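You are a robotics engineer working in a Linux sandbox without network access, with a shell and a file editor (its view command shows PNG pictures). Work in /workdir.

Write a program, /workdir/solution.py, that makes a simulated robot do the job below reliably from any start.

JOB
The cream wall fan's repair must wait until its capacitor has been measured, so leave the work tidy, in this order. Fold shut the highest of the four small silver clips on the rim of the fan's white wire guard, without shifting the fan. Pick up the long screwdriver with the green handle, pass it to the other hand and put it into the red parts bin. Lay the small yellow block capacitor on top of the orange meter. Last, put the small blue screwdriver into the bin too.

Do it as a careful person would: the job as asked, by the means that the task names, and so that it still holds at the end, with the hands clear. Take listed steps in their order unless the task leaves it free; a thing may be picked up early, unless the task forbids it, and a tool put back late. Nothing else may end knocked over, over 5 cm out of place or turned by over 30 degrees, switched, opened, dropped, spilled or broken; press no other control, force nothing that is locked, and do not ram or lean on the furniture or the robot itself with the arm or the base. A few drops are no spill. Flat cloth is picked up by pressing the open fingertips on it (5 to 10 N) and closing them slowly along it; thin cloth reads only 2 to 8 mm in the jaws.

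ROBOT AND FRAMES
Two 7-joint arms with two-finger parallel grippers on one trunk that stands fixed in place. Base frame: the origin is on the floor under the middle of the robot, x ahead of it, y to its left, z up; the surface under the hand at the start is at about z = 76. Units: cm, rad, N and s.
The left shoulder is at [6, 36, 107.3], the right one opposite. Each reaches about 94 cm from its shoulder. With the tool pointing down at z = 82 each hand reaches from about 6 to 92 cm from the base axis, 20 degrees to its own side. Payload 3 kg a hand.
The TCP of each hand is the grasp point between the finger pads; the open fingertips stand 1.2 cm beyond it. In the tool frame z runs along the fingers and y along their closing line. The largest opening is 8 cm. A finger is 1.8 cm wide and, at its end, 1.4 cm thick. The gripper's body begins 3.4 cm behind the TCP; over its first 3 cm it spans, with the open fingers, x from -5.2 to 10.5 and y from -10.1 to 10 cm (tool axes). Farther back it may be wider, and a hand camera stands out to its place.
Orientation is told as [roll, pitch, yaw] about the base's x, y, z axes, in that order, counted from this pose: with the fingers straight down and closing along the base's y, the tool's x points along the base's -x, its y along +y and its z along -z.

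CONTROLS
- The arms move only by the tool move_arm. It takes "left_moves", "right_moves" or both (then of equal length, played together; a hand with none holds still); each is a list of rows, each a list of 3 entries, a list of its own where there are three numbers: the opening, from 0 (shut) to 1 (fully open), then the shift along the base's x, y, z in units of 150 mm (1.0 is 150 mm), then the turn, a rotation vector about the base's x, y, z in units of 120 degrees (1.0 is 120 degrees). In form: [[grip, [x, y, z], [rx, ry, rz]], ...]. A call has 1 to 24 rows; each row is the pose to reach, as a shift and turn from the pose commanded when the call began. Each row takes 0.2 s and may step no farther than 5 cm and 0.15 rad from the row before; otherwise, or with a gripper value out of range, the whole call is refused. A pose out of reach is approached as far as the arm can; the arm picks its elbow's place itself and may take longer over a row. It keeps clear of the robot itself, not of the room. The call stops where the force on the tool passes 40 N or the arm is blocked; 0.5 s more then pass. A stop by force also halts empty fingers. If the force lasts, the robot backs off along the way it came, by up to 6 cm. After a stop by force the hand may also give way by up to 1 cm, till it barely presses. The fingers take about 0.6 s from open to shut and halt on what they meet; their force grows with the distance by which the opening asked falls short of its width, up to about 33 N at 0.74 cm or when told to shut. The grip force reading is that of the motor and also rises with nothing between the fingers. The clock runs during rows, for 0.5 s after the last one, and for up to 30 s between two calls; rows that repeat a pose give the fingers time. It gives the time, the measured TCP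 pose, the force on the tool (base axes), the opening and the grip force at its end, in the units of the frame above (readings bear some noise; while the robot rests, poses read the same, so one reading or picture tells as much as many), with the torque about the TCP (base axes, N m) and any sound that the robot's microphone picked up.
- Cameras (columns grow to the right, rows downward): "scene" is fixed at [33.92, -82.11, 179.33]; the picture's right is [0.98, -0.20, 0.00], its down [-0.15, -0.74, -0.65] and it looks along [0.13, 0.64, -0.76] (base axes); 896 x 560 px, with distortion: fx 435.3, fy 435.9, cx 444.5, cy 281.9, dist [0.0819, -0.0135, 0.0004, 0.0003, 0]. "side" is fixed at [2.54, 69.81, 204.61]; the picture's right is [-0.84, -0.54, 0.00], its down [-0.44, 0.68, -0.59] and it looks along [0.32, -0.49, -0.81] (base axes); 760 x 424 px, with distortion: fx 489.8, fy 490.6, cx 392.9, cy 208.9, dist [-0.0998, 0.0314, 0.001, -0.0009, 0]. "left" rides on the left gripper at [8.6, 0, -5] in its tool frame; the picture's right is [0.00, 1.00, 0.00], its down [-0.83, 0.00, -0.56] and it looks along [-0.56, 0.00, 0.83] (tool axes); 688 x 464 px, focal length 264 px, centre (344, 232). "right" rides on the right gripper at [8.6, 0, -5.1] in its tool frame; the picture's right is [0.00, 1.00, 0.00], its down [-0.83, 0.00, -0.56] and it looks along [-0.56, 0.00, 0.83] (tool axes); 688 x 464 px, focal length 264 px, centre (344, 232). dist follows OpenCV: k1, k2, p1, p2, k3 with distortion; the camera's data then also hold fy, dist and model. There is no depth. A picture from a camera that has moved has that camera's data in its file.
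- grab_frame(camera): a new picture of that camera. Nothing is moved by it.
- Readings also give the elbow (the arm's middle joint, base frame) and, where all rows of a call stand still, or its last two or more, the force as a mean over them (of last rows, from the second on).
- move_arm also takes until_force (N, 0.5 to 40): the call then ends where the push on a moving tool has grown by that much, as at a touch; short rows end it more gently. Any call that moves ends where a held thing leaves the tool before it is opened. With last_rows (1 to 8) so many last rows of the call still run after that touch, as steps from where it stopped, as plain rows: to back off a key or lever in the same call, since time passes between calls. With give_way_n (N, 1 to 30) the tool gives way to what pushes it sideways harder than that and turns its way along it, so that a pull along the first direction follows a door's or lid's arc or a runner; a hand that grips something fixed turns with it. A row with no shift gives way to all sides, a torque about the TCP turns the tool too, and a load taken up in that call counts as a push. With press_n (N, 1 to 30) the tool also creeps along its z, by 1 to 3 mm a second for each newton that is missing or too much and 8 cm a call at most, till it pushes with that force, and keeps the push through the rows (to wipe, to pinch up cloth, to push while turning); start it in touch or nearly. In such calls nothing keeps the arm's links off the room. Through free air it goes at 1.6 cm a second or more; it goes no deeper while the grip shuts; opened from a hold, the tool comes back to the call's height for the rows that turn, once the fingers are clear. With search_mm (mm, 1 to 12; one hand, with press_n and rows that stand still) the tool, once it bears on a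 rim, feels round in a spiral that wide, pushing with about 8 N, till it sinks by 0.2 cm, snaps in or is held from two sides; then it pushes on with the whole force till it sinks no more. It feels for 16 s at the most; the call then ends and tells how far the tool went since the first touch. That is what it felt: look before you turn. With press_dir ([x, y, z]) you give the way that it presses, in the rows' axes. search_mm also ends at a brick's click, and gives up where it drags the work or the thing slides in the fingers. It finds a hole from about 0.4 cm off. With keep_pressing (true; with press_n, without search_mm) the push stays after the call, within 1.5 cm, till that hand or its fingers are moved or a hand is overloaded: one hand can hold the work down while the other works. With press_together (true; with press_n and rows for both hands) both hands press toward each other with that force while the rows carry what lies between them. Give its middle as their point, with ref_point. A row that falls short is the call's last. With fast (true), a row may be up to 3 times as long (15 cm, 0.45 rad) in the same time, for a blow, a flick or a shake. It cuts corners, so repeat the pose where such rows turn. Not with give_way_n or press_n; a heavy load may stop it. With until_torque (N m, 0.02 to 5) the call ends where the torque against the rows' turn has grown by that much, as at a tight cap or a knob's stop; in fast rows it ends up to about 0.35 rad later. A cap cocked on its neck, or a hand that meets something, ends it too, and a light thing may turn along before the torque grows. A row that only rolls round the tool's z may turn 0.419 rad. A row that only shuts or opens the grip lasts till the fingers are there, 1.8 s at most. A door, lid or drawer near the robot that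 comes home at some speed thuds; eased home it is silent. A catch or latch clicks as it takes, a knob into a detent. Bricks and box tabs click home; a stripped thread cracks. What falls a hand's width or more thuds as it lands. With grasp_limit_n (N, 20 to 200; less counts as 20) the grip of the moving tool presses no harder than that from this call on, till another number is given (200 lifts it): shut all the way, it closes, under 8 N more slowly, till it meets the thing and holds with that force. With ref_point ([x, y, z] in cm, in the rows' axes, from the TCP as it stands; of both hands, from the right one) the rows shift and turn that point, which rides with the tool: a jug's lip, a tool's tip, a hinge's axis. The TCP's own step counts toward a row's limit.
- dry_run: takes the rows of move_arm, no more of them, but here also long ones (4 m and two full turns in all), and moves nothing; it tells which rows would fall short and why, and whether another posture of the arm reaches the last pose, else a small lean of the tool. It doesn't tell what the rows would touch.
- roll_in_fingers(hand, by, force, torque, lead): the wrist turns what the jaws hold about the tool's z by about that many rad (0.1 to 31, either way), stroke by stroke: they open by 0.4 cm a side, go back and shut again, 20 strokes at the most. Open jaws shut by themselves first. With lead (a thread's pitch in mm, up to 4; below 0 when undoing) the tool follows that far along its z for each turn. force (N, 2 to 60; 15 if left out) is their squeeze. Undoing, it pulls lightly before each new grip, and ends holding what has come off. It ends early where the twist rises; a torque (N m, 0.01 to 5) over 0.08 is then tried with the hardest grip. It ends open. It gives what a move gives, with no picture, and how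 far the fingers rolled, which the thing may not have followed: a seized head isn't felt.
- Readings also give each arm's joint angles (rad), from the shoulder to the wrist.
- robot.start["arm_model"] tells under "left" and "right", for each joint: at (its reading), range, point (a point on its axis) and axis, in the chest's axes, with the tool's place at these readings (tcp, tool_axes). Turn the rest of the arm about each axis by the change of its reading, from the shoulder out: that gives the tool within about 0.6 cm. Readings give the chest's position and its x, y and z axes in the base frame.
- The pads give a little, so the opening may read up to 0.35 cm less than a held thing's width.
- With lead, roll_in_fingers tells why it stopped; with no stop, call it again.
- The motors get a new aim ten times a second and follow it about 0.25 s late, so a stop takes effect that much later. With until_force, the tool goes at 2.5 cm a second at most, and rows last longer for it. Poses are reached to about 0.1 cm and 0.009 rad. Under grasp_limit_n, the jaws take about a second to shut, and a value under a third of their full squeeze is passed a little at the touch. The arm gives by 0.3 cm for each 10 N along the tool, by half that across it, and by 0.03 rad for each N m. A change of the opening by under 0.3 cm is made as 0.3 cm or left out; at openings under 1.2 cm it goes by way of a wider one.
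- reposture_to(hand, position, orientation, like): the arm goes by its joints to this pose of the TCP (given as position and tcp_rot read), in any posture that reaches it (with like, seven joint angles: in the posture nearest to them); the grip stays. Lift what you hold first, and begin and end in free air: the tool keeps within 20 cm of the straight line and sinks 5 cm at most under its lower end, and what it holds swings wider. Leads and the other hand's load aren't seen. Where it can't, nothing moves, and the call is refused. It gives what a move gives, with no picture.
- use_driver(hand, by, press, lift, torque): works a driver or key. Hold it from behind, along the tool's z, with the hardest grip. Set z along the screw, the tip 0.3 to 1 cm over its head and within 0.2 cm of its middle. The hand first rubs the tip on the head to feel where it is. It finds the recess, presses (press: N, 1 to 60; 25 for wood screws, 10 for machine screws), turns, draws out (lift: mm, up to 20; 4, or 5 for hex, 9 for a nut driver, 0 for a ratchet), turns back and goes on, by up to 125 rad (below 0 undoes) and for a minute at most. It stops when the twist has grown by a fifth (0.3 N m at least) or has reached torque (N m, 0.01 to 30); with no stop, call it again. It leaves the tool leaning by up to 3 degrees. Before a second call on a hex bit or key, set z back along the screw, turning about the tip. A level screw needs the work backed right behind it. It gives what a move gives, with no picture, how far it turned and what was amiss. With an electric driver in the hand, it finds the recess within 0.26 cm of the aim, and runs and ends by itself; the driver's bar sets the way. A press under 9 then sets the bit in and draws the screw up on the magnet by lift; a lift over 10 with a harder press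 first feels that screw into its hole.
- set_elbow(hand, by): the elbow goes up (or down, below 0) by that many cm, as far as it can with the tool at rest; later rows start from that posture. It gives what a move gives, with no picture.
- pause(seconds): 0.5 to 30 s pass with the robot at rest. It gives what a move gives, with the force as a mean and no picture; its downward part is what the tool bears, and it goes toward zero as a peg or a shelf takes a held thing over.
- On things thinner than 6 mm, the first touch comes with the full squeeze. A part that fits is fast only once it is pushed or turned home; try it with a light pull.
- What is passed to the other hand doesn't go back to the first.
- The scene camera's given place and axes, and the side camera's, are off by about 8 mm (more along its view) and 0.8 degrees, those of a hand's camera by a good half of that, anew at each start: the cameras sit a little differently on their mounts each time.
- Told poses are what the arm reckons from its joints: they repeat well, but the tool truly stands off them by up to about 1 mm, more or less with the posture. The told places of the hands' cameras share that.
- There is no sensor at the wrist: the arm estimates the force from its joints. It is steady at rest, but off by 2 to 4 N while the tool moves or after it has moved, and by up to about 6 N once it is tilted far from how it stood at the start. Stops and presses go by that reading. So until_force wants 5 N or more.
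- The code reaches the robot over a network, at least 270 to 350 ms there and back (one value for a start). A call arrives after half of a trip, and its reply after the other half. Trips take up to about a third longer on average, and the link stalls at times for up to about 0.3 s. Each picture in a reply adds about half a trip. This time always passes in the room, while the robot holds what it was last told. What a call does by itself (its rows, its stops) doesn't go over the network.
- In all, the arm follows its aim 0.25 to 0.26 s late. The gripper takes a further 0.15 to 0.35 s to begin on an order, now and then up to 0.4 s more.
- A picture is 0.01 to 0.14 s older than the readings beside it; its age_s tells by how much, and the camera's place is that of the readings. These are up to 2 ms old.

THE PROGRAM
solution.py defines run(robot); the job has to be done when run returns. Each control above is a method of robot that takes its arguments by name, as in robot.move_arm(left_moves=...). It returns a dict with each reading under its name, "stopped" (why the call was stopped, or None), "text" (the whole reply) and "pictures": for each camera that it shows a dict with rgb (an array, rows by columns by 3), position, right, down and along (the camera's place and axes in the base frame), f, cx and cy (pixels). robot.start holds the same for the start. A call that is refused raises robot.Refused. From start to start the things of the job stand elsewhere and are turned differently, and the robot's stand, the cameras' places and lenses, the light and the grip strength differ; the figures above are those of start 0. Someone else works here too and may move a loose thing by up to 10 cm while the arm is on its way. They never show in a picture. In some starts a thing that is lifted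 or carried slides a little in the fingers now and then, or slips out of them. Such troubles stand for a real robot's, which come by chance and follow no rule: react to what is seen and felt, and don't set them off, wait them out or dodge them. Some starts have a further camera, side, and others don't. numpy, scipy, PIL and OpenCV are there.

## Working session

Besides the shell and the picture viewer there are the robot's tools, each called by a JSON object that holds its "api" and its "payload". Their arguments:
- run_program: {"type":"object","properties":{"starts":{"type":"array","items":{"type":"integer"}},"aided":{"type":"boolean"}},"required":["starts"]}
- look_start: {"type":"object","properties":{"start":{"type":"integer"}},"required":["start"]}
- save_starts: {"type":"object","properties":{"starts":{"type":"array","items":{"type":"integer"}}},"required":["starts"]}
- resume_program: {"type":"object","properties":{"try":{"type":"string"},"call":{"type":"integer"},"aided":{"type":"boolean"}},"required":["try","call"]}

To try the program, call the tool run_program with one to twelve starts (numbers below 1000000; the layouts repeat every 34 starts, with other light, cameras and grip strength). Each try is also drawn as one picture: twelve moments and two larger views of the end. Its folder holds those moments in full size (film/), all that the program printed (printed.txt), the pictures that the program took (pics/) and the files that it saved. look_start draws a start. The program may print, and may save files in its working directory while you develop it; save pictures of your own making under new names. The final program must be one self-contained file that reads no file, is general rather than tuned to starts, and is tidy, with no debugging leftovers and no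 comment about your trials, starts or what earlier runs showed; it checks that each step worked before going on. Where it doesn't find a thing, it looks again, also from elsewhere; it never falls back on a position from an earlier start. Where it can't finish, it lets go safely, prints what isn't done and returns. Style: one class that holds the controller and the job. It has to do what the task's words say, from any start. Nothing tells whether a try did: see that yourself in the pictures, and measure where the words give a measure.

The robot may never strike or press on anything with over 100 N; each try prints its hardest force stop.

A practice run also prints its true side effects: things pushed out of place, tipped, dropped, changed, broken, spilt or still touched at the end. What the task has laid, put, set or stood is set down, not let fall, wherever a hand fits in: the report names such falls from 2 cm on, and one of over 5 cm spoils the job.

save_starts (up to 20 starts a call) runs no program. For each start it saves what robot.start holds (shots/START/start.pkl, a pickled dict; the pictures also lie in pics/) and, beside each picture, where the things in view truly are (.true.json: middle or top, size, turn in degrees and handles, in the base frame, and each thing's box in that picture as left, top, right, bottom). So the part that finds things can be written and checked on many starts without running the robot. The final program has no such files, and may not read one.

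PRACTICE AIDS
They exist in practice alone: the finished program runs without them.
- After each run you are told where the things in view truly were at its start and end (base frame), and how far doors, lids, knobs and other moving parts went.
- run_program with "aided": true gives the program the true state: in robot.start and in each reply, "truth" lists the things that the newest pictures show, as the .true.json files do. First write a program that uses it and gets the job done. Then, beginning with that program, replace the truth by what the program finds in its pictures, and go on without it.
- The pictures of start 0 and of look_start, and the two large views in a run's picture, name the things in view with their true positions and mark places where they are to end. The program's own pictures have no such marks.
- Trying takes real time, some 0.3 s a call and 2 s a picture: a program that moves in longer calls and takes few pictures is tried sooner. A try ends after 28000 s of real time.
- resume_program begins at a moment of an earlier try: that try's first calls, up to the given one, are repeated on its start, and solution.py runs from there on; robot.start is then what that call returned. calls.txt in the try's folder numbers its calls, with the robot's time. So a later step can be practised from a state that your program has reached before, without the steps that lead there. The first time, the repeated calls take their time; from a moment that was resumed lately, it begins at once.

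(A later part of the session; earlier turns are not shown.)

```bash
cd /workdir; cat src/head.py src/geom.py
```

```text
"""Leave the fan repair tidy: shut the top guard clip, hand the green screwdriver over and put it in
the bin, lay the capacitor on the meter, put the blue screwdriver in the bin.

Lengths are in cm and angles in degrees unless they are joint angles. A place is (x, y, z, yaw): where
a thing's own origin rests and how it is turned. Everything is found with the two hand cameras.
"""
from contextlib import suppress
from itertools import combinations, product
from types import SimpleNamespace

import cv2
import numpy as np
from scipy.optimize import least_squares, minimize
from scipy.spatial.transform import Rotation

X, Y, UP = np.eye(3)
SIDE = {"left": 1, "right": -1}
OTHER = {"left": "right", "right": "left"}
TOOL_DOWN = np.diag([-1.0, 1.0, -1.0])
BENCH = 76.0
CAMERA_IN_TOOL = np.array([8.6, 0.0, -5.05])
SIGHT = np.array([-0.342, 0.0, 0.94])
PAD_CORNER = np.array([0.9, 0.86, -0.365])
HOVER = 14.0
OPEN_BENCH = np.array([52.0, 8.0, BENCH])
PARKING = np.array([30.0, 78.0, 124.0])
MOST_ROWS = 24

# The hand as boxes in the tool frame: (x0, x1, y0, y1, z0, z1).
HAND_BOXES = [(-2, 2, -10.2, 10.2, -11, -3.4), (-5.2, -2.8, -1.8, 1.8, -8.5, -4.6),
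              (8.0, 11.0, -1.4, 1.4, -8.3, -5.1), (3, 8, -0.6, 0.6, -10, -8),
              (-4.5, 4.5, -4.5, 4.5, -16, -11), (-3.2, 3.2, -10, 10, -16, -11)]
# Spheres that cover the forearm (back from the wrist, to its side) and the gripper (tool frame).
FOREARM = [(0, 0), (0, 7), (10, 6), (19, 2), (28, 0), (37, 0)]
GRIPPER = [(0, -7, -8), (0, 7, -8), (6, 0, -7), (0, 0, -16)]
LINK_RADIUS = 6.0

# The fan in its own frame, whose origin lies on the bench under the middle of the guard's rim.
RIM_CENTRE = np.array([0.0, 0.0, 17.21])
RIM_RADIUS = 18.93
FAN_HEIGHT = 35.0
FAN_AXIS = np.array([0.859, 0.0, 0.512])
CLIP_HINGE = np.array([-7.52, 11.96, 29.69])
CLIP_RADIAL = np.array([-0.397, 0.632, 0.666])
FAN_BODY = [(-6.4, 0, 13.2, 7.5), (-10.3, 0, 10.9, 7.5), (-14.6, 0, 8.4, 7), (-18.5, -1, 7, 6.5),
            (-11, 0, 17, 6), (-15, -1, 13, 6), (-11, -12, 11, 5), (-15.6, -19.8, 5.5, 6), (-12.8, -24.9, 9, 6),
            (-10, -30, 13, 6), (-15.1, -18.9, 12, 6), (-12, -26, 16, 6)]

# The other things as boxes in their own frames. A screwdriver's x runs from its handle to its tip.
SOLIDS = {"bin": (-7.5, 7.5, -11.75, 11.75, 0, 12.5), "meter": (-5, 5, -9, 9, 0, 4.6),
          "capacitor": (-2.3, 2.3, -1, 1, 0, 1.8), "green": (-9.8, 9.3, -1.25, 1.25, 0, 2.5),
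          "blue": (-4.6, 4.5, -0.85, 0.85, 0, 1.7), "spare": (-2.3, 2.3, -1, 1, 0, 1.8)}
FLOORS = {"bin": 0.7, "meter": 3.6, "bench": 0.0}

# The screwdrivers' handles as (x, radius), and the fan's cream parts as pairs of balls (x, y, z, radius).
HANDLES = {"green": [(-9.55, 0.45), (-9.25, 0.9), (-8.5, 1.25), (-4.1, 1.25), (-3.1, 0.9), (-2.3, 0.88),
                     (-1.5, 1.1), (-0.55, 1.05), (-0.35, 0.7)],
           "blue": [(-4.45, 0.4), (-4.2, 0.68), (-3.6, 0.85), (-1.6, 0.87), (-0.8, 0.62), (-0.3, 0.78),
                    (0.35, 0.75), (0.5, 0.5)]}
FAN_SHELL = [[(-11.2, 1.2, 18.5, 4.4), (-18, -1.8, 9.2, 5.5)], [(-11.8, -1.5, 16.8, 5.1), (-15, -3, 6.8, 4.4)],
             [(-7.8, -11.5, 13, 1.9), (-13.8, -15.2, 12, 3.4)], [(-16.5, -11.8, 10.5, 0.9), (-13.5, -28, 17.8, 1.9)]]
# The bin's walls and floor, and the grey and white fields on the meter, as boxes.
BIN_WALLS = [(-7.5, -7.15, -11.75, 11.75, 0, 12.5), (7.15, 7.5, -11.75, 11.75, 0, 12.5),
             (-7.5, 7.5, 10.45, 11.75, 0, 12.5), (-7.5, 7.5, -11.75, 11.75, 0, 6.5)]
METER_FIELDS = [(-4.6, 4.6, 1.65, 8.65, 3.6, 3.9), (-3.5, 3.5, -0.4, 0.9, 3.6, 3.6), (-3.2, 2.2, -5.4, -0.9, 3.6, 4)]

# A pixel has a thing's colour if all tests are positive. r, g and b are shares of the brightest channel.
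COLOURS = {
    "bin": lambda r, g, b, top: [20 * (r - g - 0.15), 25 * (0.26 * (r - b) - (g - b))],
    "meter": lambda r, g, b, top: [12 * (channel - 0.66) for channel in (r, g, b)],
    "capacitor": lambda r, g, b, top: [16 * (g - b - 0.6 * (r - b)), 10 * (g - b - 0.28), 10 * (r - g + 0.08)],
    "green": lambda r, g, b, top: [7 * (g - r - 0.17), 12 * (g - b - 0.06)],
    "blue": lambda r, g, b, top: [9 * (b - r - 0.06), 12 * (b - g + 0.04), 12 * (g - r + 0.01)],
    "fan": lambda r, g, b, top: [np.maximum(25 * (g - b - 0.05), (top - 240) / 15), (top - 125) / 25,
                                 12 * (b - 0.5), 25 * (0.07 - r + g)],
    "spare": lambda r, g, b, top: [12 * (channel - 0.66) for channel in (r, g, b)]}

# The turns by which a thing's outline looks nearly the same.
LOOKALIKE_TURNS = {"bin": [0, 90, 180, 270], "meter": [0, 180], "green": [0, 180], "blue": [0, 180]}

# Ways to take a thing. A side is the hand's yaw on it, the spot along it, the opening and a penalty.
# The first pitch is preferred, and the fingertips stay a gap above the bench.
GRASPS = {
    "green": dict(sides=[(180, -5.5, 5.5, 0), (180, -6.5, 5.5, 0.4), (180, -7.5, 5.5, 0.8)],
                  pitches=(30, 20, 40, 10), gap=0.35),
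    "shaft": dict(sides=[(0, 7.1, 4, 0)], pitches=(33, 42), gap=0.2),
    "makeshift": dict(sides=[(0, -6, 5.5, 0), (180, -6, 5.5, 0), (0, -2.4, 5, 0.5), (180, -2.4, 5, 0.5), (0, 2.5, 4, 1)],
                      pitches=(20, 0, 40, 50, -15), gap=0.35),
    "capacitor": dict(sides=[(0, 0, 4.5, 0), (180, 0, 4.5, 0), (90, 0, 6.5, 1.5), (270, 0, 6.5, 1.5)],
                      pitches=(0, 15, 30, 45, -15, -30), gap=0.55),
    "blue": dict(sides=[(0, -3.1, 4.6, 0), (180, 3.0, 3.6, 1.2)], pitches=(15, 5, 25, -8, -20), gap=0.2)}

GOALS = {"green": "bin", "capacitor": "meter", "blue": "bin"}

# Looks, as (line of sight, the left hand's yaw, distance): over the whole bench, and at its front part.
OVERVIEW = [((0.5, 0, -0.86), 0, 66), ((0.2, 0, -0.98), -165, 60)]
SURVEY = [((0.34, 0, -0.94), 0, 46), ((-0.28, -0.2, -0.94), 35, 36), ((0, 0, -1), -20, 44),
          ((0.34, 0, -0.94), -90, 36), ((0, -0.34, -0.94), -165, 36)]
# The y at which the left and the right hand look for the fan, and the x and y at which lost things are sought.
LOOKOUTS = [(20, -20), (45, 5), (30, -40), (60, -5)]
SEARCH = (40, 62, 84), (-45, -18, 9, 36, 63)
CLIP_SIGHTS = [(0, 0, -1), (0.51, 0, -0.86), (0.92, 0, -0.39), (0.4, -0.63, -0.67)]
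# The x and y at which a load may be laid down for a while.
SPARE_SPOTS = range(46, 71, 6), range(-27, 44, 7)
# Where the hands may meet: the screwdriver's heading and roll, its x and y, and its height over the bench.
MEETINGS = (-20, 10, 40, 70), (20, 45), range(42, 76, 8), range(-20, 30, 8), (9, 13, 18, 24)


def turn(axis, degrees):
    return Rotation.from_rotvec(np.radians(degrees) * np.asarray(axis)).as_matrix()


def tool_axes(yaw, pitch=0.0, roll=0.0):
    """Fingers down, the camera behind them as seen along yaw; pitch lifts the camera's side."""
    return Rotation.from_euler("ZYX", [yaw, pitch, roll], degrees=True).as_matrix() @ TOOL_DOWN


def placed(place, points):
    """Points of a thing's own frame in the base frame."""
    return np.asarray(points) @ turn(UP, place[3]).T + place[:3]


def box_points(box, spacing):
    """A grid of points on the faces of a box."""
    ticks = [np.linspace(a, b, 1 + int(np.ceil((b - a) / spacing))) for a, b in np.reshape(box, (3, 2))]
    return np.array([p for p in product(*ticks) if any(v in (t[0], t[-1]) for v, t in zip(p, ticks))])


def finger_points(opening):
    """The corners of both fingers in the tool frame, at the tip, the middle and the root."""
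    return np.array([[(x, side * (opening / 2 + out), z)
                      for z, thick in ((1.2, 1.4), (-1.0, 1.6), (-3.4, 2.7))
                      for x in (-0.9, 0.9) for out in (0, thick)] for side in (-1, 1)])


def hold(name, way, side=0, pitch=0):
    """How a thing lies in the tool frame once it is taken in one of the ways of GRASPS."""
    (yaw, along, _, _), gap = GRASPS[way]["sides"][side], GRASPS[way]["gap"]
    axes = tool_axes(yaw, GRASPS[way]["pitches"][pitch])
    tcp = along * X + SOLIDS[name][5] / 2 * UP - 0.5 * axes[:, 2]
    tcp[2] = max(tcp[2], gap - (finger_points(0) @ axes.T)[..., 2].min())
    return SimpleNamespace(name=name, axes=axes.T, origin=-tcp @ axes)


def tool_poses(load, places):
    """The tool's positions and axes that have its load lie at each of some places."""
    places = np.array(places, float)
    rots = Rotation.from_rotvec(np.outer(places[:, 3], UP), degrees=True).as_matrix() @ load.axes.T
    return places[:, :3] - rots @ load.origin, rots


def finger_hulls(opening):
    """The fingers and their links as the hand's camera sees them: convex bodies in the tool frame."""
    levels = ((1.3, 1.0, 0, 1.6), (-1.0, 1.0, 0, 2.0), (-3.4, 1.3, 0.2, 3.6), (-5.0, 1.6, 0.2, 5.5))
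    return np.array([[(x, side * (opening / 2 + out), z) for z, half, *outs in levels[k:k + 2]
                      for x in (-half, half) for out in outs] for side in (-1, 1) for k in range(3)])


def coloured_hulls(name):
    """The parts of a thing that have its colour: convex bodies, given by their corners in its own frame."""
    if name in HANDLES:
        spokes = np.array([turn(X, angle) @ Y for angle in range(0, 360, 30)])
        rings = [radius * spokes + (x, 0, SOLIDS[name][5] / 2) for x, radius in HANDLES[name]]
        return np.concatenate([rings[:-1], rings[1:]], axis=1)
    ball = box_points((-1, 1) * 3, 1)
    ball /= np.linalg.norm(ball, axis=1, keepdims=True)
    if name == "fan":
        return np.array([np.vstack([radius * ball + centre for *centre, radius in pair]) for pair in FAN_SHELL])
    if name in ("capacitor", "spare"):
        return np.array([np.vstack([0.4 * ball + p for p in product((-1.5, 1.5), (-0.6, 0.6), (0.4, 1.4))])])
    boxes = BIN_WALLS if name == "bin" else METER_FIELDS
    return np.array([list(product(*np.reshape(box, (3, 2)))) for box in boxes])


def draw(shape, hulls):
    """A picture of convex bodies, given by their corners in pixels: 255 on them and 0 beside them."""
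    canvas = np.zeros(shape, np.uint8)
    for corners in hulls:
        cv2.fillConvexPoly(canvas, cv2.convexHull(np.int32(16 * corners)), 255, cv2.LINE_AA, 4)
    return canvas


def halo(canvas, width):
    """The band round what is drawn."""
    distance = cv2.distanceTransform(np.uint8(canvas < 128), cv2.DIST_L2, 3)
    return (distance > 1) & (distance < 1 + max(width, 1.5))


def descend(cost, start, steps):
    """The nearest minimum of a function, searched with first steps of the given sizes."""
    steps = np.array(steps, float)
    simplex = np.vstack([np.zeros(len(steps)), np.eye(len(steps))])
    found = minimize(lambda change: cost(start + change * steps), simplex[0], method="Nelder-Mead",
                     options=dict(initial_simplex=simplex, xatol=0.03, fatol=np.inf))
    return start + found.x * steps


class Job:
    """The controller of both arms and the job that they do."""

    def __init__(self, robot):
        self.robot = robot
        self.state = robot.start
        self.arms = {hand: self.read_arm(hand) for hand in SIDE}
        self.opening = {hand: min(8.0, self.state[hand + "_grip_width"]) for hand in SIDE}
        self.hand_points = np.vstack([box_points(box, 2.6) for box in HAND_BOXES])
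        self.mount = {hand: np.zeros(6) for hand in SIDE}
        self.tints = {hand: [np.ones(3)] for hand in SIDE}
        self.lookouts = iter(LOOKOUTS)
        self.overviews = []
        self.places = {}
        self.held = {}
        self.refused = {hand: [] for hand in SIDE}
        self.keeper = None
        self.passed = False
        self.setbacks = 0
        self.clicked = False

    # ---- kinematics

    def read_arm(self, hand):
        model = self.state["arm_model"][hand]
        chest, origin = np.array(self.state["chest axes"]).T, np.array(self.state["chest position"])
        axes = np.array(model["axis"]) @ chest.T
        axes /= np.linalg.norm(axes, axis=1, keepdims=True)
        low, high = np.array(model["range"]).T
        return SimpleNamespace(
            at=np.array(model["at"]), low=low, high=high, axes=axes,
            points=np.array(model["point"]) @ chest.T + origin, tcp=chest @ model["tcp"] + origin,
            tool=Rotation.from_matrix(chest @ np.array(model["tool_axes"]).T).as_matrix())

    def joints(self, hand):
        return np.array([self.state[hand + "_joint angles"]])

    def pose(self, hand):
        return (np.array(self.state[hand + "_position"]),
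                Rotation.from_euler("xyz", self.state[hand + "_tcp_rot"]).as_matrix() @ TOOL_DOWN)

    def chain(self, hand, q):
        """For each row of joint angles: the TCP, the tool's axes, and the joints' points and axes."""
        arm = self.arms[hand]
        rot, shift = np.tile(np.eye(3), (len(q), 1, 1)), np.zeros((len(q), 3))
        points, axes = np.empty((2, len(q), 7, 3))
        for i, change in enumerate((q - arm.at).T):
            points[:, i], axes[:, i] = rot @ arm.points[i] + shift, rot @ arm.axes[i]
            rot = rot @ Rotation.from_rotvec(np.outer(change, arm.axes[i])).as_matrix()
            shift = points[:, i] - rot @ arm.points[i]
        return rot @ arm.tcp + shift, rot @ arm.tool, points, axes

    def solve(self, hand, p, rot, seed=None):
        """Joint angles for many poses and how strained each posture is (infinitely, if out of reach)."""
        arm = self.arms[hand]
        if seed is None:
            seeds = [np.tile([0, 0.3, 0, 1.7, 0, 1.6, wrist], (len(p), 1)) for wrist in (0.7, -2.3)]
            q, strain = map(np.array, zip(*[self.solve(hand, p, rot, s) for s in seeds]))
            best = strain.argmin(0), np.arange(len(p))
            return q[best], strain[best]
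        middle, half = (arm.high + arm.low) / 2, (arm.high - arm.low) / 2
        low, high = arm.low + 0.05, arm.high - 0.05
        low[3] = 0.5
        q = np.array(seed, float)
        for step in range(40):
            tcp, tool, points, axes = self.chain(hand, q)
            error = np.hstack([(p - tcp) / 30, Rotation.from_matrix(rot @ tool.transpose(0, 2, 1)).as_rotvec()])
            jac_t = np.concatenate([np.cross(axes, tcp[:, None] - points) / 30, axes], axis=2)
            ease = -(((q - middle) / half) ** 9 + q * [0, 0, 0.25, 0, 0.02, 0, 0]) * (step < 30)
            rest = error[..., None] - jac_t.transpose(0, 2, 1) @ ease[..., None]
            change = ease + (jac_t @ np.linalg.solve(jac_t.transpose(0, 2, 1) @ jac_t + 1e-3 * np.eye(6), rest))[..., 0]
            q = np.clip(q + change / np.maximum(1, np.abs(change).max(1, keepdims=True) / 0.4), low, high)
        strain = (((q - middle) / half) ** 8).sum(1) + 0.3 * q[:, 2] ** 2 + 2 * np.maximum(0, 0.9 - q[:, 3])
        return q, np.where(np.linalg.norm(error, axis=1) < 0.004, strain, np.inf)

    # ---- room around the arms

    def distance(self, points, skip=()):
        """How far points are from the nearest thing. A fan that has not been found may be anywhere."""
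        gap = np.full(points.shape[:-1], 50.0) if "fan" in self.places else points[..., 2] - BENCH - FAN_HEIGHT
        for name, place in self.places.items():
            if name in skip:
                continue
            local = (points - place[:3]) @ turn(UP, place[3])
            if name == "fan":
                for *centre, radius in FAN_BODY:
                    gap = np.minimum(gap, np.linalg.norm(local - centre, axis=-1) - radius)
                depth = (local - RIM_CENTRE) @ FAN_AXIS
                out = np.linalg.norm(local - RIM_CENTRE - depth[..., None] * FAN_AXIS, axis=-1)
                beyond = np.stack([out - RIM_RADIUS + 3, np.abs(depth + 1) - 1], axis=-1)
                gap = np.minimum(gap, np.linalg.norm(np.maximum(beyond, 0), axis=-1) - 3.5)
            else:
                low, high = np.reshape(SOLIDS[name], (3, 2)).T
                beyond = np.maximum(low - local, local - high)
                gap = np.minimum(gap, np.linalg.norm(np.maximum(beyond, 0), axis=-1) + np.minimum(beyond.max(-1), 0))
        return gap

    def arm_spheres(self, hand, q):
        """Centres of the spheres that cover the forearm with the wrist, the gripper, and the rest of the arm."""
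        tcp, tool, joints, axes = self.chain(hand, q)
        axes[:, 4] *= np.sign(np.sum(axes[:, 4] * (joints[:, 5] - joints[:, 3]), axis=1, keepdims=True))
        shoulder, across = joints[:, 1:2], 7 * axes[:, 1:2]
        upper = np.linspace(joints[:, 1], joints[:, 3], 4, axis=1)
        return (joints[:, 5:6] - np.array(FOREARM) @ axes[:, 4:6],
                np.array(GRIPPER) @ tool.transpose(0, 2, 1) + tcp[:, None],
                np.hstack([upper + across, upper - across, shoulder - np.outer((12, 24), UP)]))

    def room(self, hand, q, opening, skip=()):
        """For each posture, the least gap between the arm, its hand or its load and what stands about."""
        tcp, tool, _, _ = self.chain(hand, q)
        tips = finger_points(opening).reshape(-1, 3)
        if hand in self.held:
            load = self.held[hand]
            tips = np.vstack([tips, box_points(SOLIDS[load.name], 4) @ load.axes.T + load.origin])
        points = np.vstack([self.hand_points, tips]) @ tool.transpose(0, 2, 1) + tcp[:, None]
        forearm, gripper, _ = self.arm_spheres(hand, q)
        off_the_bench = len(self.hand_points) if "bench" in skip else None
        gaps = [self.distance(points, skip), points[:, :off_the_bench, 2] - BENCH,
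                self.distance(forearm) - LINK_RADIUS, forearm[..., 2] - BENCH - LINK_RADIUS]
        if "arm" not in skip:
            other = np.hstack(self.arm_spheres(OTHER[hand], self.joints(OTHER[hand])))[0]
            apart = np.linalg.norm(np.hstack([forearm, gripper])[:, :, None] - other, axis=-1)
            gaps.append(apart.min(2) - 2 * LINK_RADIUS - 0.5)
        return np.hstack(gaps).min(1)

    def costs(self, hand, p, rot, opening, skip=(), margin=1.5, entry=HOVER * UP):
        """The postures from which poses are entered, and what speaks against each pose."""
        q, cost = self.solve(hand, p, rot)
        ok = np.isfinite(cost)
        if ok.any():
            room = self.room(hand, q[ok], opening, skip)
            q[ok], strain = self.solve(hand, (p + entry)[ok], rot[ok], q[ok])
            cost[ok] += strain + np.where(room > margin / 8, 6 * np.maximum(0, 1 - room / margin) ** 2, np.inf)
        cost += (np.maximum(0, -SIDE[hand] * p[:, 1] - 10) / 15) ** 2
        for posture in self.refused[hand]:
            cost[np.abs(q - posture).max(1) < 0.25] += 10
        return q, cost

    def choose(self, hand, options, opening, **limits):
        """The best of some poses, each a namespace with p, rot and a penalty; it gets its posture as q."""
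        if not options:
            raise RuntimeError(f"the {hand} hand has no clear way there")
        p, rot = np.array([o.p for o in options]), np.array([o.rot for o in options])
        q, cost = self.costs(hand, p, rot, opening, **limits)
        cost += [o.penalty for o in options] + 0.03 * np.abs(q - self.joints(hand)).max(1)
        best = cost.argmin()
        if not np.isfinite(cost[best]):
            raise RuntimeError(f"the {hand} hand has no clear way there")
        options[best].q, options[best].cost = q[best], cost[best]
        return options[best]
```

```bash
cd /workdir; cat src/steps.py
```

```text
    # ---- looking about

    def look_at(self, hand, target, distance, sight=-UP, yaws=range(0, 360, 30)):
        """Take a picture of a point, looking along the given line of sight as nearly as is easy."""
        self.park(OTHER[hand])
        options = []
        for yaw, pitch, roll in product(yaws, range(-40, 81, 20), (-40, -20, 0, 20, 40)):
            rot = tool_axes(yaw, pitch, roll)
            options.append(SimpleNamespace(p=target - rot @ (CAMERA_IN_TOOL + distance * SIGHT), rot=rot,
                                           penalty=4 * np.linalg.norm(rot @ SIGHT - sight) + 0.003 * abs(roll)))
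        best = self.choose(hand, options, self.opening[hand], margin=6, entry=0 * UP)
        self.travel(hand, best.p, best.rot, best.q)
        if hand not in self.held and self.opening[hand] < 8:
            self.grip(hand, 8)
        return self.snap(hand)

    def look_round(self, hand, target, looks):
        """The pictures of a point from those of the given looks that the hand can take."""
        views, side = [], SIDE[hand]
        for sight, yaw, distance in looks:
            with suppress(RuntimeError):
                views.append(self.look_at(hand, target, distance, np.multiply(sight, (1, side, 1)), [yaw * side]))
        return views

    def find_fan(self):
        """Look over the bench from high up, from ever new lookouts, till the pictures show the fan."""
        self.places.pop("fan", None)
        for lookout in self.lookouts:
            for hand, y in zip(SIDE, lookout):
                self.overviews += self.look_round(hand, np.array([80, y, BENCH]), OVERVIEW)
            if self.overviews and self.update("fan", self.overviews):
                return
        raise RuntimeError("the fan is nowhere to be seen")

    def survey(self):
        """Calibrate both hand cameras and find the things of the job, and the spare capacitor among them."""
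        views = [self.snap(hand) for hand in SIDE]
        if "fan" not in self.places:
            self.find_fan()
        for hand in ("right", "left"):
            middle = np.array([43.0, 20.0 * SIDE[hand], BENCH])
            own = self.look_round(hand, middle, SURVEY)
            if len(own) < 3:
                raise RuntimeError(f"the {hand} camera could not be calibrated")
            self.calibrate(hand, own, middle)
            views += own
        for name in SOLIDS:
            self.update(name, views)

    def find(self, name, hand=None):
        """Look straight down at a thing: where it is expected, and then all over the bench."""
        expected, loads = self.places.get(name, np.zeros(4))[:2], len(self.held)
        spots = sorted(product(*SEARCH), key=lambda spot: np.linalg.norm(spot - expected))
        if name in self.places:
            spots.insert(0, self.middle(name)[:2])
        for _ in range(len(spots) + 4):
            if not spots or len(self.held) < loads:
                break
            spot = spots.pop(0)
            with suppress(RuntimeError):
                view = self.look_at(hand or ("left" if spot[1] > 5 else "right"), np.append(spot, BENCH),
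                                    46 if name == "bin" else 36)
                if self.update(name, [view]):
                    if np.linalg.norm(self.middle(name)[:2] - spot) < (3 if name == "bin" else 12):
                        return
                    spots.insert(0, self.middle(name)[:2])
        raise RuntimeError(f"the {name} was not found")

    def still_there(self, name, hand):
        """Look from where the hand is. Tells whether a thing still shows where it was thought to be."""
        view, hulls = self.snap(hand), coloured_hulls(name)
        self.tinge(name, [view])
        place, score = self.fit(name, [view], self.places[name])
        before = placed(self.places[name], hulls)
        rays = before - self.camera(view)[0]
        across = np.linalg.norm(np.cross(placed(place, hulls) - before, rays), axis=-1) / np.linalg.norm(rays, axis=-1)
        return score > 0.3 and across.max() < (1.0 if name in GOALS else 1.3)

    # ---- the clip

    def find_rim(self, hand):
        """Take the fan's exact place from close looks at the rim of its guard."""
        if "fan" not in self.places:
            self.find_fan()
        place, views = self.places["fan"], []
        for sight in CLIP_SIGHTS:
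            with suppress(RuntimeError):
                views.append(self.look_at(hand, placed(place, CLIP_HINGE), 20, turn(UP, place[3]) @ sight))
        place, clarity = self.fit_rim(views, place) if len(views) > 2 else (place, 0)
        if clarity < 0.7:
            del self.places["fan"]
            raise RuntimeError("the guard's rim did not show clearly")
        self.places["fan"] = place
        return place

    def shut_clip(self):
        """Draw the shut fingertips across the rim, so that they fold the clip over till it clicks."""
        hand = "left"
        place = self.find_rim(hand)
        axis, radial = np.array([FAN_AXIS, CLIP_RADIAL]) @ turn(UP, place[3]).T
        rot = np.column_stack([-axis, np.cross(radial, axis), -radial])

        def tips_at(lead, height):
            return placed(place, CLIP_HINGE) + (lead - 0.9) * axis + (height + 1.2) * radial

        self.grip(hand, 0)
        self.go_to(hand, tips_at(-1.9, 9), rot)
        self.clicked, height = False, 0.88
        for _ in range(4):
            free = self.glide(hand, tips_at(-1.9, height), rot, step=0.5, until_force=8)
            for lead in (0.85, 1.05, 1.25):
                if free and not self.clicked:
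                    free = self.glide(hand, tips_at(lead, height), rot, step=0.25, until_force=8)
            self.shift(hand, 0.6 * (radial - axis), step=0.3)
            self.glide(hand, tips_at(-1.9, 3), rot, step=1.0)
            if self.clicked:
                break
            height += -0.2 if free else 0.12
        self.glide(hand, tips_at(-1.9, 9), rot)
        if not self.clicked:
            raise RuntimeError("the clip did not click shut")

    # ---- picking up

    def usual_grasp(self, name):
        return "shaft" if name == "green" and self.passed else name

    def plan_grasp(self, name, way, hand):
        """A hand's easiest grasp of a kind that takes a thing, and later sets it down, touching nothing else."""
        place, sides, pitches = self.places[name], GRASPS[way]["sides"], GRASPS[way]["pitches"]
        skip = [name, "bench", "arm", *{self.support(self.middle(name))} - {"bin"}]
        skews, found = (0, -12, 12, -24, 24, -35, 35), []
        for (side, (_, along, opening, dislike)), pitch in product(enumerate(sides), range(len(pitches))):
            load = hold(name, way, side, pitch)
            skewed = [(*placed(place, along * (X - turn(UP, skew) @ X)), place[3] + skew) for skew in skews]
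            options = [SimpleNamespace(p=p, rot=rot, hand=hand, opening=opening, load=load,
                                       penalty=0.04 * abs(skew) + (skew / 25) ** 2)
                       for p, rot, skew in zip(*tool_poses(load, skewed), skews)]
            with suppress(RuntimeError):
                best = self.choose(hand, options, opening, skip=skip, margin=2)
                best.cost += dislike + 0.03 * abs(pitches[pitch] - pitches[0])
                if name != "green":
                    ends = self.put_poses(load)
                    best.cost += self.choose(hand, ends, opening, skip=[*skip, GOALS[name], "green"]).cost
                found.append(best)
        return min(found, key=lambda option: option.cost, default=None)

    def pick(self, name):
        """Pick a thing up, with whichever hand does it more easily. One that lies awkwardly is moved first."""
        hands = [self.keeper] if name == "green" and self.keeper else SIDE
        for way in [self.usual_grasp(name)] + ["makeshift"] * (name == "green"):
            grasps = [grasp for grasp in (self.plan_grasp(name, way, hand) for hand in hands) if grasp]
            if grasps:
                self.take(min(grasps, key=lambda option: option.cost))
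                if way != "makeshift":
                    return
                self.set_aside(*self.held)
                break
        else:
            self.nudge(name, max(hands, key=lambda hand: SIDE[hand] * self.places[name][1]))
        raise RuntimeError(f"the {name} had to be moved into the open first")

    def take(self, grasp):
        """Carry a planned grasp out, with a look from above and another one before the fingers close."""
        hand, name = grasp.hand, grasp.load.name
        before = self.places[name]
        if name == "blue":
            self.find("bin", hand)
        self.park(OTHER[hand])
        self.travel(hand, grasp.p + HOVER * UP, grasp.rot, grasp.q)
        if not self.update(name, [self.snap(hand)]) or self.apart(name, self.places[name], before) > 1.2:
            raise RuntimeError(f"the {name} is not where it was seen")
        place = self.places[name]
        rot = turn(UP, place[3] - before[3]) @ grasp.rot
        p = placed(place, (grasp.p - before[:3]) @ turn(UP, before[3]))
        self.grip(hand, grasp.opening)
        self.glide(hand, p + 4 * UP, rot, until_force=12)
        if not self.glide(hand, p, rot, step=0.5, until_force=8):
            self.shift(hand, 0.3 * UP)
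            place[2] += self.pose(hand)[0][2] - p[2] - 0.3
        if not self.still_there(name, hand):
            self.glide(hand, p + HOVER * UP)
            raise RuntimeError(f"the {name} is not between the fingers")
        grasp.load.width = self.grip(hand, 0)
        if grasp.load.width < 0.08:
            raise RuntimeError(f"the fingers closed beside the {name}")
        self.held[hand] = grasp.load
        del self.places[name]
        if name == "green":
            self.keeper = hand
        self.shift(hand, 6 * UP, step=1.0)

    def nudge(self, name, hand):
        """Push a thing that cannot be taken toward the open bench, with the shut fingertips."""
        place, spot, options = self.places[name], self.middle(name), []
        for angle in (0, 90, 180, 270):
            way = turn(UP, place[3] + angle) @ X
            behind = ((spot - placed(place, box_points(SOLIDS[name], 20))) @ way).max() + 2.3
            clearance = self.distance(spot + UP + np.outer(range(2, 11, 2), way), [name])
            if clearance.min() > 0.5 and way @ (OPEN_BENCH - spot) > -6:
                options += [SimpleNamespace(p=spot - behind * way + 1.85 * UP, rot=tool_axes(yaw, pitch), way=way,
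                                            penalty=-0.3 * min(clearance[-1], 10))
                            for yaw, pitch in product(range(0, 360, 15), (0, 25, 48, -25))]
        self.park(OTHER[hand])
        best = self.choose(hand, options, 0, skip=[name, "bench"])
        self.travel(hand, best.p + HOVER * UP, best.rot, best.q)
        self.grip(hand, 0)
        if not self.glide(hand, best.p, best.rot, step=0.5, until_force=8):
            self.shift(hand, 0.3 * UP)
        self.shift(hand, 10 * best.way, step=0.4, until_force=8)
        self.shift(hand, HOVER * UP - best.way)

    def hand_over(self, giver):
        """One hand holds the green screwdriver out, and the other takes it by the shaft."""
        taker, load, side = OTHER[giver], self.held[giver], -SIDE[giver]
        (_, along, opening, _), = GRASPS["shaft"]["sides"]
        spot, upright = np.array([along, 0, SOLIDS["green"][5] / 2]), tool_axes(0, GRASPS["shaft"]["pitches"][0])
        take_axes = turn(X, -90 * side) @ upright
        take_tcp = spot - 0.5 * take_axes[:, 2]
        self.park(taker)
        self.check_load(giver)
        heading, roll, x, y, height = np.array(list(product(*MEETINGS))).T
        axes = Rotation.from_euler("ZX", side * np.column_stack([heading, roll]), degrees=True).as_matrix()
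        origin, here = np.column_stack([x, side * y, BENCH + height]), self.pose(giver)[0]
        give_rot, take_rot = axes @ load.axes.T, axes @ take_axes
        give_p, take_p = origin - give_rot @ load.origin, origin + axes @ take_tcp
        give_q, give_cost = self.costs(giver, give_p, give_rot, 5.5, margin=5)
        take_q, take_cost = self.costs(taker, take_p, take_rot, opening, ["arm"], 5, -9 * take_rot[:, :, 2])
        beneath = np.hstack([np.linspace(here, origin, 8, axis=1), np.linspace(give_p, take_p, 3, axis=1)])
        beneath[..., 2] = BENCH + 1
        cost = (give_cost + take_cost + 0.1 * height + 0.02 * np.linalg.norm(give_p - here, axis=1)
                + 0.25 * np.maximum(0, 8 - self.distance(beneath, ["spare", "blue", "capacitor"]).min(1)))
        best = cost.argmin()
        if not np.isfinite(cost[best]):
            raise RuntimeError("there is no room for passing the screwdriver")
        self.travel(giver, give_p[best], give_rot[best], give_q[best])
        way_out = -9 * take_rot[best][:, 2]
        self.travel(taker, take_p[best] + way_out, take_rot[best], take_q[best])
        self.grip(taker, 5)
        self.check_load(giver, taker)
        p, rot = self.pose(giver)
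        axes = rot @ load.axes
        arrived = self.glide(taker, p + rot @ load.origin + axes @ take_tcp, axes @ take_axes, 1.0, until_force=8)
        if not arrived or not 0.08 < self.grip(taker, 0) < 1:
            self.grip(taker, 5)
            self.shift(taker, way_out)
            raise RuntimeError(f"the {taker} hand did not get hold of the shaft")
        self.held[taker] = SimpleNamespace(name="green", axes=upright.T, origin=0.5 * UP - spot @ upright,
                                           width=self.state[taker + "_grip_width"])
        self.keeper, self.passed = taker, True
        self.release(giver, -9 * rot[:, 2])
        del self.places["green"]

    # ---- putting down

    def put_poses(self, load):
        """The tool's poses for setting a load down at its goal."""
        place = self.places[GOALS[load.name]]
        if load.name == "capacitor":
            rots = [(turn(UP, place[3] + yaw + skew) @ load.axes.T, skew) for yaw in (0, 180) for skew in (0, -15, 15)]
            return [SimpleNamespace(p=placed(place, [0, 0.35, FLOORS["meter"]]) - rot @ load.origin, rot=rot,
                                    penalty=0.2 * abs(skew)) for rot, skew in rots]
        if load.name == "green":
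            butt = tool_axes(0) @ (load.origin + load.axes @ [SOLIDS["green"][0], 0, SOLIDS["green"][5] / 2])
            along, height = min(6.5, -8.5 - butt[0]), max(9.5, -butt[2])
            return [SimpleNamespace(p=placed(place, [0, along * way, height]), rot=tool_axes(place[3] + 90 * way),
                                    penalty=0) for way in (1, -1)]
        return [SimpleNamespace(p=placed(place, [-4.45 * way, -2.3, 3.8]), penalty=0,
                                rot=tool_axes(place[3] + 90 - 90 * way, 33, -8 * way)) for way in (1, -1)]

    def underside(self, hand, p, rot):
        """The height of a load's lowest point, with the hand at a pose."""
        load = self.held[hand]
        corners = np.vstack([*coloured_hulls(load.name), (SOLIDS[load.name][1], 0, SOLIDS[load.name][5] / 2)])
        return ((corners @ load.axes.T + load.origin) @ rot.T + p)[:, 2].min()

    def put(self, hand):
        """Carry the load to the bin or the meter, lower it till it is down, and let go."""
        self.park(OTHER[hand])
        load = self.held[hand]
        goal = GOALS[load.name]
        for _ in range(4):
            options = self.put_poses(load)
            rise = (BENCH + SOLIDS[goal][5] + 3.3 - self.underside(hand, options[0].p, options[0].rot)) * UP
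            best = self.choose(hand, options, load.width + 1.6, skip=[goal, "bench", "green"], margin=2, entry=rise)
            self.travel(hand, best.p + rise, best.rot, best.q)
            if load.name == "green" and not self.check_load(hand):
                continue
            if self.still_there(goal, hand):
                if goal == "meter":
                    allowed = 1.5 if self.lower(hand, best.p, best.rot) else -np.inf
                else:
                    allowed = 3.3
                    if not self.glide(hand, best.p, best.rot, step=0.5, until_force=7):
                        self.shift(hand, 0.1 * UP)
                if self.underside(hand, *self.pose(hand)) - BENCH - FLOORS[goal] < allowed:
                    self.release(hand, rise + 2 * UP)
                    return
                self.glide(hand, best.p + rise)
            self.find(goal, hand)
        raise RuntimeError(f"the {load.name} could not be set down at the {goal}")

    def set_aside(self, hand):
        """Lay the load down on a free part of the bench, where the usual grasp can take it again."""
        self.park(OTHER[hand])
        load, limits = self.held[hand], dict(opening=6, skip=["bench"], margin=5)
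        places = list(product(*SPARE_SPOTS, [BENCH], range(0, 360, 30)))
        _, later = self.costs(hand, *tool_poses(hold(load.name, self.usual_grasp(load.name)), places), **limits)
        options = [SimpleNamespace(p=p, rot=rot, penalty=min(cost, 20) + 0.04 * np.linalg.norm(p - OPEN_BENCH))
                   for p, rot, cost in zip(*tool_poses(load, places), later)]
        best = self.choose(hand, options, **limits)
        self.travel(hand, best.p + 8 * UP, best.rot, best.q)
        self.lower(hand, best.p, best.rot)
        self.release(hand, HOVER * UP)

    # ---- the job

    def bring(self, name):
        """Take a thing to its goal, and look whether it lies there. A load that fails twice is taken anew."""
        goal = GOALS[name]
        self.setbacks = self.setbacks + 1 if self.held else 0
        if self.setbacks > 1:
            self.set_aside(*self.held)
        if not self.held:
            if goal not in self.places:
                self.find(goal)
            self.find(name)
            if self.support(self.middle(name)) != goal:
                self.pick(name)
        if self.held:
            if name == "green" and not self.passed:
                self.hand_over(*self.held)
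            hand, = self.held
            self.put(hand)
            view = self.look_at(hand, self.places[goal][:3], 42)
            if not (self.update(goal, [view]) and self.update(name, [view])):
                raise RuntimeError(f"the {name} was not seen at the {goal}")
        if self.support(self.middle(name)) != goal:
            raise RuntimeError(f"the {name} lies beside the {goal}")
        if name == "green" and not self.passed:
            raise RuntimeError("it lies in the bin but has not been passed over")

    def attempt(self, title, action, *arguments, tries=3):
        """Try an action a few times. Tells whether it worked."""
        for _ in range(tries):
            try:
                action(*arguments)
                return True
            except (RuntimeError, self.robot.Refused) as trouble:
                print(f"Trying to {title}: {trouble}.")
        return False

    def run(self):
        steps = [("find the things", 3, self.survey), ("shut the clip", 4, self.shut_clip),
                 ("pass the green screwdriver over and put it in the bin", 12, self.bring, "green"),
                 ("lay the capacitor on the meter", 12, self.bring, "capacitor"),
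                 ("put the blue screwdriver in the bin", 12, self.bring, "blue")]
        while steps:
            title, tries, *action = steps[0]
            if not self.attempt(title, *action, tries=tries):
                break
            steps.pop(0)
        for hand in list(self.held):
            self.attempt("lay the load down", self.set_aside, hand)
        for hand in sorted(SIDE, key=lambda hand: self.pose(hand)[0][2], reverse=True):
            self.attempt("take the hands clear", self.park, hand)
        print("Not done: " + "; ".join(title for title, *_ in steps) + "." if steps else "All done.")


def run(robot):
    Job(robot).run()
```

```bash
cd /workdir; cat src/motion.py src/cam.py
```

```text
    # ---- motion

    def command(self, control, **arguments):
        """Call a control, keep its readings and notice a load that has left the fingers."""
        self.state = getattr(self.robot, control)(**arguments)
        self.clicked |= "click" in self.state["text"]
        for hand, load in list(self.held.items()):
            if self.state[hand + "_grip_width"] < 0.4 * load.width:
                self.forget_load(hand)
                raise RuntimeError(f"the {load.name} left the {hand} hand")

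    def forget_load(self, hand):
        """From now on, expect the load under where the hand had it."""
        load, (p, rot) = self.held.pop(hand), self.pose(hand)
        origin, heading = p + rot @ load.origin, rot @ load.axes[:, 0]
        self.places[load.name] = np.array([*origin[:2], BENCH, np.degrees(np.arctan2(heading[1], heading[0]))])

    def follow(self, hand, points, rots, **limits):
        """Move through closely spaced poses. Tells whether the hand got to the last one."""
        for first in range(0, len(points), MOST_ROWS):
            rows, (here, axes) = slice(first, first + MOST_ROWS), self.pose(hand)
            shifts = (points[rows] - here) / 15
            twists = Rotation.from_matrix(rots[rows] @ axes.T).as_rotvec() / np.radians(120)
            moves = [[self.opening[hand] / 8, *row] for row in zip(shifts.tolist(), twists.tolist())]
            self.command("move_arm", **{hand + "_moves": moves}, **limits)
            if self.state["stopped"] or not self.is_at(hand, points[rows][-1], rots[rows][-1]):
                return False
        return True

    def is_at(self, hand, p, rot):
        here, axes = self.pose(hand)
        return np.linalg.norm(here - p) < 0.8 and Rotation.from_matrix(rot @ axes.T).magnitude() < 0.04

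    def glide(self, hand, p, rot=None, step=2.5, **limits):
        """Move in a straight line. Tells whether the hand got there."""
        here, axes = self.pose(hand)
        twist = np.zeros(3) if rot is None else Rotation.from_matrix(rot @ axes.T).as_rotvec()
        count = 1 + int(max(np.linalg.norm(p - here) / step, np.linalg.norm(twist) / 0.1))
        shares = np.arange(1, count + 1)[:, None] / count
        return self.follow(hand, here + shares * (p - here), Rotation.from_rotvec(shares * twist).as_matrix() @ axes,
                           **limits)

    def shift(self, hand, by, **manner):
        return self.glide(hand, self.pose(hand)[0] + by, **manner)

    def grip(self, hand, opening):
        """Set the fingers' opening and return the width that they stop at."""
        self.opening[hand] = opening
        self.command("move_arm", **{hand + "_moves": [[opening / 8, [0, 0, 0], [0, 0, 0]]] * 2})
        return self.state[hand + "_grip_width"]

    def swing(self, hand, p, rot, q, splits=2):
        """Move quickly by the joints. A swing that is refused is tried again in two halves."""
        try:
            self.command("reposture_to", hand=hand, position=p.tolist(), like=q.tolist(),
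                         orientation=Rotation.from_matrix(rot @ TOOL_DOWN).as_euler("xyz").tolist())
        except self.robot.Refused:
            if not splits:
                return False
            half = (self.joints(hand) + q) / 2
            (half_p,), (half_rot,), _, _ = self.chain(hand, half)
            return (self.swing(hand, half_p, half_rot, half[0], splits - 1)
                    and self.swing(hand, p, rot, q, splits - 1))
        return not self.state["stopped"]

    def carry(self, hand, way):
        """Move slowly along the poses that some postures give. Tells whether the arm ends in the last posture."""
        tcp, tool, _, _ = self.chain(hand, way)
        turns = Rotation.from_matrix(tool[1:] @ tool[:-1].transpose(0, 2, 1)).magnitude()
        rows = np.append(0, np.cumsum(np.hypot(np.linalg.norm(np.diff(tcp, axis=0), axis=1) / 2.5, turns / 0.1) + 0.01))
        ticks = np.linspace(0, rows[-1], 2 + int(rows[-1]))[1:]
        points, rots, _, _ = self.chain(hand, np.column_stack([np.interp(ticks, rows, angles) for angles in way.T]))
        return self.follow(hand, points, rots) and np.abs(self.joints(hand) - way[-1]).max() < 0.6

    def route(self, hand, p, rot, q):
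        """The postures on the lowest roomy way to above a pose, and that way's two ends."""
        here, axes = self.pose(hand)
        least = min(0.0, self.room(hand, self.joints(hand), self.opening[hand])[0] - 0.3)
        routes = []
        for level in BENCH + np.arange(8 if hand in self.held else 14, 60, 3):
            ends = np.array([here, p])
            ends[:, 2] = np.maximum(ends[:, 2], level)
            angles, strain = self.solve(hand, ends, np.array([axes, rot]), np.vstack([self.joints(hand), q]))
            if not np.isfinite(strain).all():
                continue
            way = np.linspace(*angles, 16)
            if hand in self.held:
                straight, strain = self.solve(hand, np.linspace(*ends, 16), self.chain(hand, way)[1], way)
                if np.isfinite(strain).all() and np.abs(np.diff(straight, axis=0)).max() < 0.5:
                    way = straight
            room = self.room(hand, way[1:-1], self.opening[hand]).min()
            if room > 3:
                return way, ends
            if room > least:
                routes.append((round(room), way, ends))
        return max(routes, key=lambda route: route[0], default=(0, None, None))[1:]

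    def travel(self, hand, p, rot, q):
        """Go to a pose, over what stands about. A load is carried slowly and no higher than need be."""
        way, ends = self.route(hand, p, rot, q)
        if way is not None:
            if ends[0, 2] > self.pose(hand)[0][2] + 0.5:
                self.glide(hand, ends[0])
            if (hand in self.held and self.carry(hand, way)) or self.swing(hand, ends[1], rot, way[-1]):
                if np.linalg.norm(self.pose(hand)[0] - p) > 0.3:
                    self.glide(hand, p, rot)
        if not self.is_at(hand, p, rot):
            self.refused[hand].append(q)
            raise RuntimeError(f"the {hand} arm found no way")

    def go_to(self, hand, p, rot):
        q, strain = self.solve(hand, np.array([p]), np.array([rot]))
        if not np.isfinite(strain[0]):
            raise RuntimeError(f"a pose is out of the {hand} arm's reach")
        self.travel(hand, p, rot, q[0])

    def park(self, hand):
        p = PARKING * (1, SIDE[hand], 1)
        if np.linalg.norm(self.pose(hand)[0] - p) > 2:
            self.go_to(hand, p, tool_axes(0))

    def lower(self, hand, p, rot):
        """Let a load down, slowly near the pose where it should touch. Tells whether it did touch."""
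        touched = not (self.glide(hand, p + 0.8 * UP, rot, step=0.6, until_force=9)
                       and self.glide(hand, p - 1.2 * UP, rot, step=0.15, until_force=7))
        if touched:
            self.shift(hand, 0.1 * UP)
        return touched

    def release(self, hand, way_out):
        """Open the fingers a little and draw the hand back."""
        width = self.held[hand].width
        self.forget_load(hand)
        self.grip(hand, min(8.0, width + 1.6))
        self.shift(hand, 0.3 * way_out, step=1.0)
        self.shift(hand, 0.7 * way_out)

    # ---- the hand cameras

    def snap(self, hand):
        """Take a picture. Its clear pixels are those beside the fingers, whose grey gives the camera's tint."""
        picture = self.robot.grab_frame(camera=hand)["pictures"][hand]
        axes = np.column_stack([picture[key] for key in ("right", "down", "along")])
        view = SimpleNamespace(hand=hand, rgb=cv2.GaussianBlur(np.float32(picture["rgb"]), (0, 0), 0.7),
                               origin=np.array(picture["position"]), axes=Rotation.from_matrix(axes).as_matrix(),
                               focal=picture["f"], centre=np.array([picture["cx"], picture["cy"]]))
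        p, rot = self.pose(hand)
        fingers = finger_hulls(self.state[hand + "_grip_width"]) @ rot.T + p
        view.clear = draw(view.rgb.shape[:2], self.project(view, fingers)) == 0
        greys = view.rgb[~view.clear]
        greys = greys[(greys.min(1) > 0.65 * greys.max(1)) & (greys.min(1) > 60) & (greys.max(1) < 245)]
        if len(greys) > 200:
            self.tints[hand].append(np.median(greys / greys[:, 1:2], axis=0))
        return view

    def camera(self, view):
        """Where the camera truly was and how it was turned."""
        shift, twist = self.mount[view.hand].reshape(2, 3)
        return view.origin + view.axes @ shift, view.axes @ cv2.Rodrigues(twist)[0]

    def project(self, view, points):
        origin, axes = self.camera(view)
        local = (points - origin) @ axes
        return view.centre + view.focal * local[..., :2] / np.maximum(local[..., 2:], 0.5)

    def cast(self, view, pixels, height):
        """The points at a height that some pixels show."""
        origin, axes = self.camera(view)
        rays = (pixels - view.centre) / view.focal @ axes[:, :2].T + axes[:, 2]
        return origin + rays * (height - origin[2]) / np.minimum(rays[..., 2:], -0.01)

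    def sample(self, view, image, points):
        """An image's values where points show in it, and zero outside of it."""
        pixels = np.float32(self.project(view, points))
        return cv2.remap(np.float32(image), pixels[..., 0], pixels[..., 1], cv2.INTER_LINEAR)

    def match_grain(self, views, middle, reach):
        """Pairs of pixels that show the same spot of the bench, as (view, view, pixel, pixel)."""
        cell, half = 0.08, 14
        ticks = np.arange(-22, 22, cell)
        grid = middle + ticks[:, None] * X + ticks[:, None, None] * Y
        flats, seen = [], []
        for view in views:
            flat = self.sample(view, np.log(view.rgb.sum(2) + 10), grid)
            flats.append(cv2.GaussianBlur(flat, (0, 0), 0.7) - cv2.GaussianBlur(flat, (0, 0), 6))
            seen.append(cv2.erode(np.uint8(self.sample(view, view.clear, grid)), np.ones((41, 41)), borderValue=0))
        pairs = []
        for a, b in combinations(range(len(views)), 2):
            corners = cv2.goodFeaturesToTrack(flats[a], 150, 0.001, half, mask=seen[a] & seen[b], blockSize=7)
            for u, v in [] if corners is None else corners[:, 0]:
                fits = cv2.matchTemplate(cv2.getRectSubPix(flats[b], (2 * (half + reach) + 1,) * 2, (u, v)),
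                                         cv2.getRectSubPix(flats[a], (2 * half + 1,) * 2, (u, v)),
                                         cv2.TM_CCOEFF_NORMED)
                _, best, _, (i, j) = cv2.minMaxLoc(fits)
                if best > 0.75 and 0 < min(i, j) and max(i, j) < 2 * reach:
                    low, high = fits[[j, j - 1], [i - 1, i]], fits[[j, j + 1], [i + 1, i]]
                    shift = np.array([i, j]) - reach + (low - high) / (2 * (low + high - 2 * best) - 1e-9)
                    spot = grid[int(v), int(u)]
                    pairs.append([a, b, *self.project(views[a], spot),
                                  *self.project(views[b], spot + cell * np.append(shift, 0))])
        return np.reshape(pairs, (-1, 6))

    def pad_corners(self, views):
        """The corners where the dark pads meet the pale fingers: their places in the last view, and their pixels."""
        view, (p, rot) = views[-1], self.pose(views[-1].hand)
        shade = np.log(np.mean([each.rgb for each in views], (0, 3)) + 15)
        edges = np.linspace(0.15, 1, 10)[:, None, None] * [(0, 0, 1.3), (0, -0.75, -0.85)]
        paler = np.array([(0, 0.04, 0), (0, 0.03, -0.026)])
        shifts = np.array([(0, y, z) for y, z in product(np.arange(-1.6, 1.6, 0.025), repeat=2)])
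        corners, pixels = [], []
        for side in (-1, 1):
            corner, axes = PAD_CORNER + self.state[view.hand + "_grip_width"] / 2 * Y, (rot * (1, side, 1)).T
            pale, dark = [self.sample(view, shade, (corner + shifts[:, None] + line.reshape(-1, 3)) @ axes + p)
                          for line in (edges + paler, edges - paler)]
            contrast = np.maximum((pale - dark).reshape(len(shifts), -1, 2).mean(1), 0).prod(1)
            corners.append(corner @ axes + p)
            pixels.append(self.project(view, corners[-1] + shifts[contrast.argmax()] @ axes))
        return np.array(corners), np.array(pixels)

    def calibrate(self, hand, views, middle):
        """Find how the camera sits on the hand, from the bench's grain and the fingers."""
        def mismatch(mount):
            self.mount[hand] = mount
            gaps = np.zeros((len(pairs), 3))
            for (index, view), (end, sign) in product(enumerate(views), enumerate((1, -1))):
                rows = pairs[:, end] == index
                gaps[rows] += sign * self.cast(view, pairs[rows, 2 + 2 * end:4 + 2 * end], BENCH)
            pads = np.tile(0.04 * (self.project(views[-1], corners) - pixels).ravel(), 40)
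            return np.concatenate([gaps[:, :2].ravel(), pads, mount * [0.03, 0.03, 0.03, 2, 2, 2]])

        for reach in (18, 5):
            pairs = self.match_grain(views, middle, reach)
            corners, pixels = self.pad_corners(views)
            self.mount[hand] = least_squares(mismatch, self.mount[hand], loss="cauchy", f_scale=0.06).x
```

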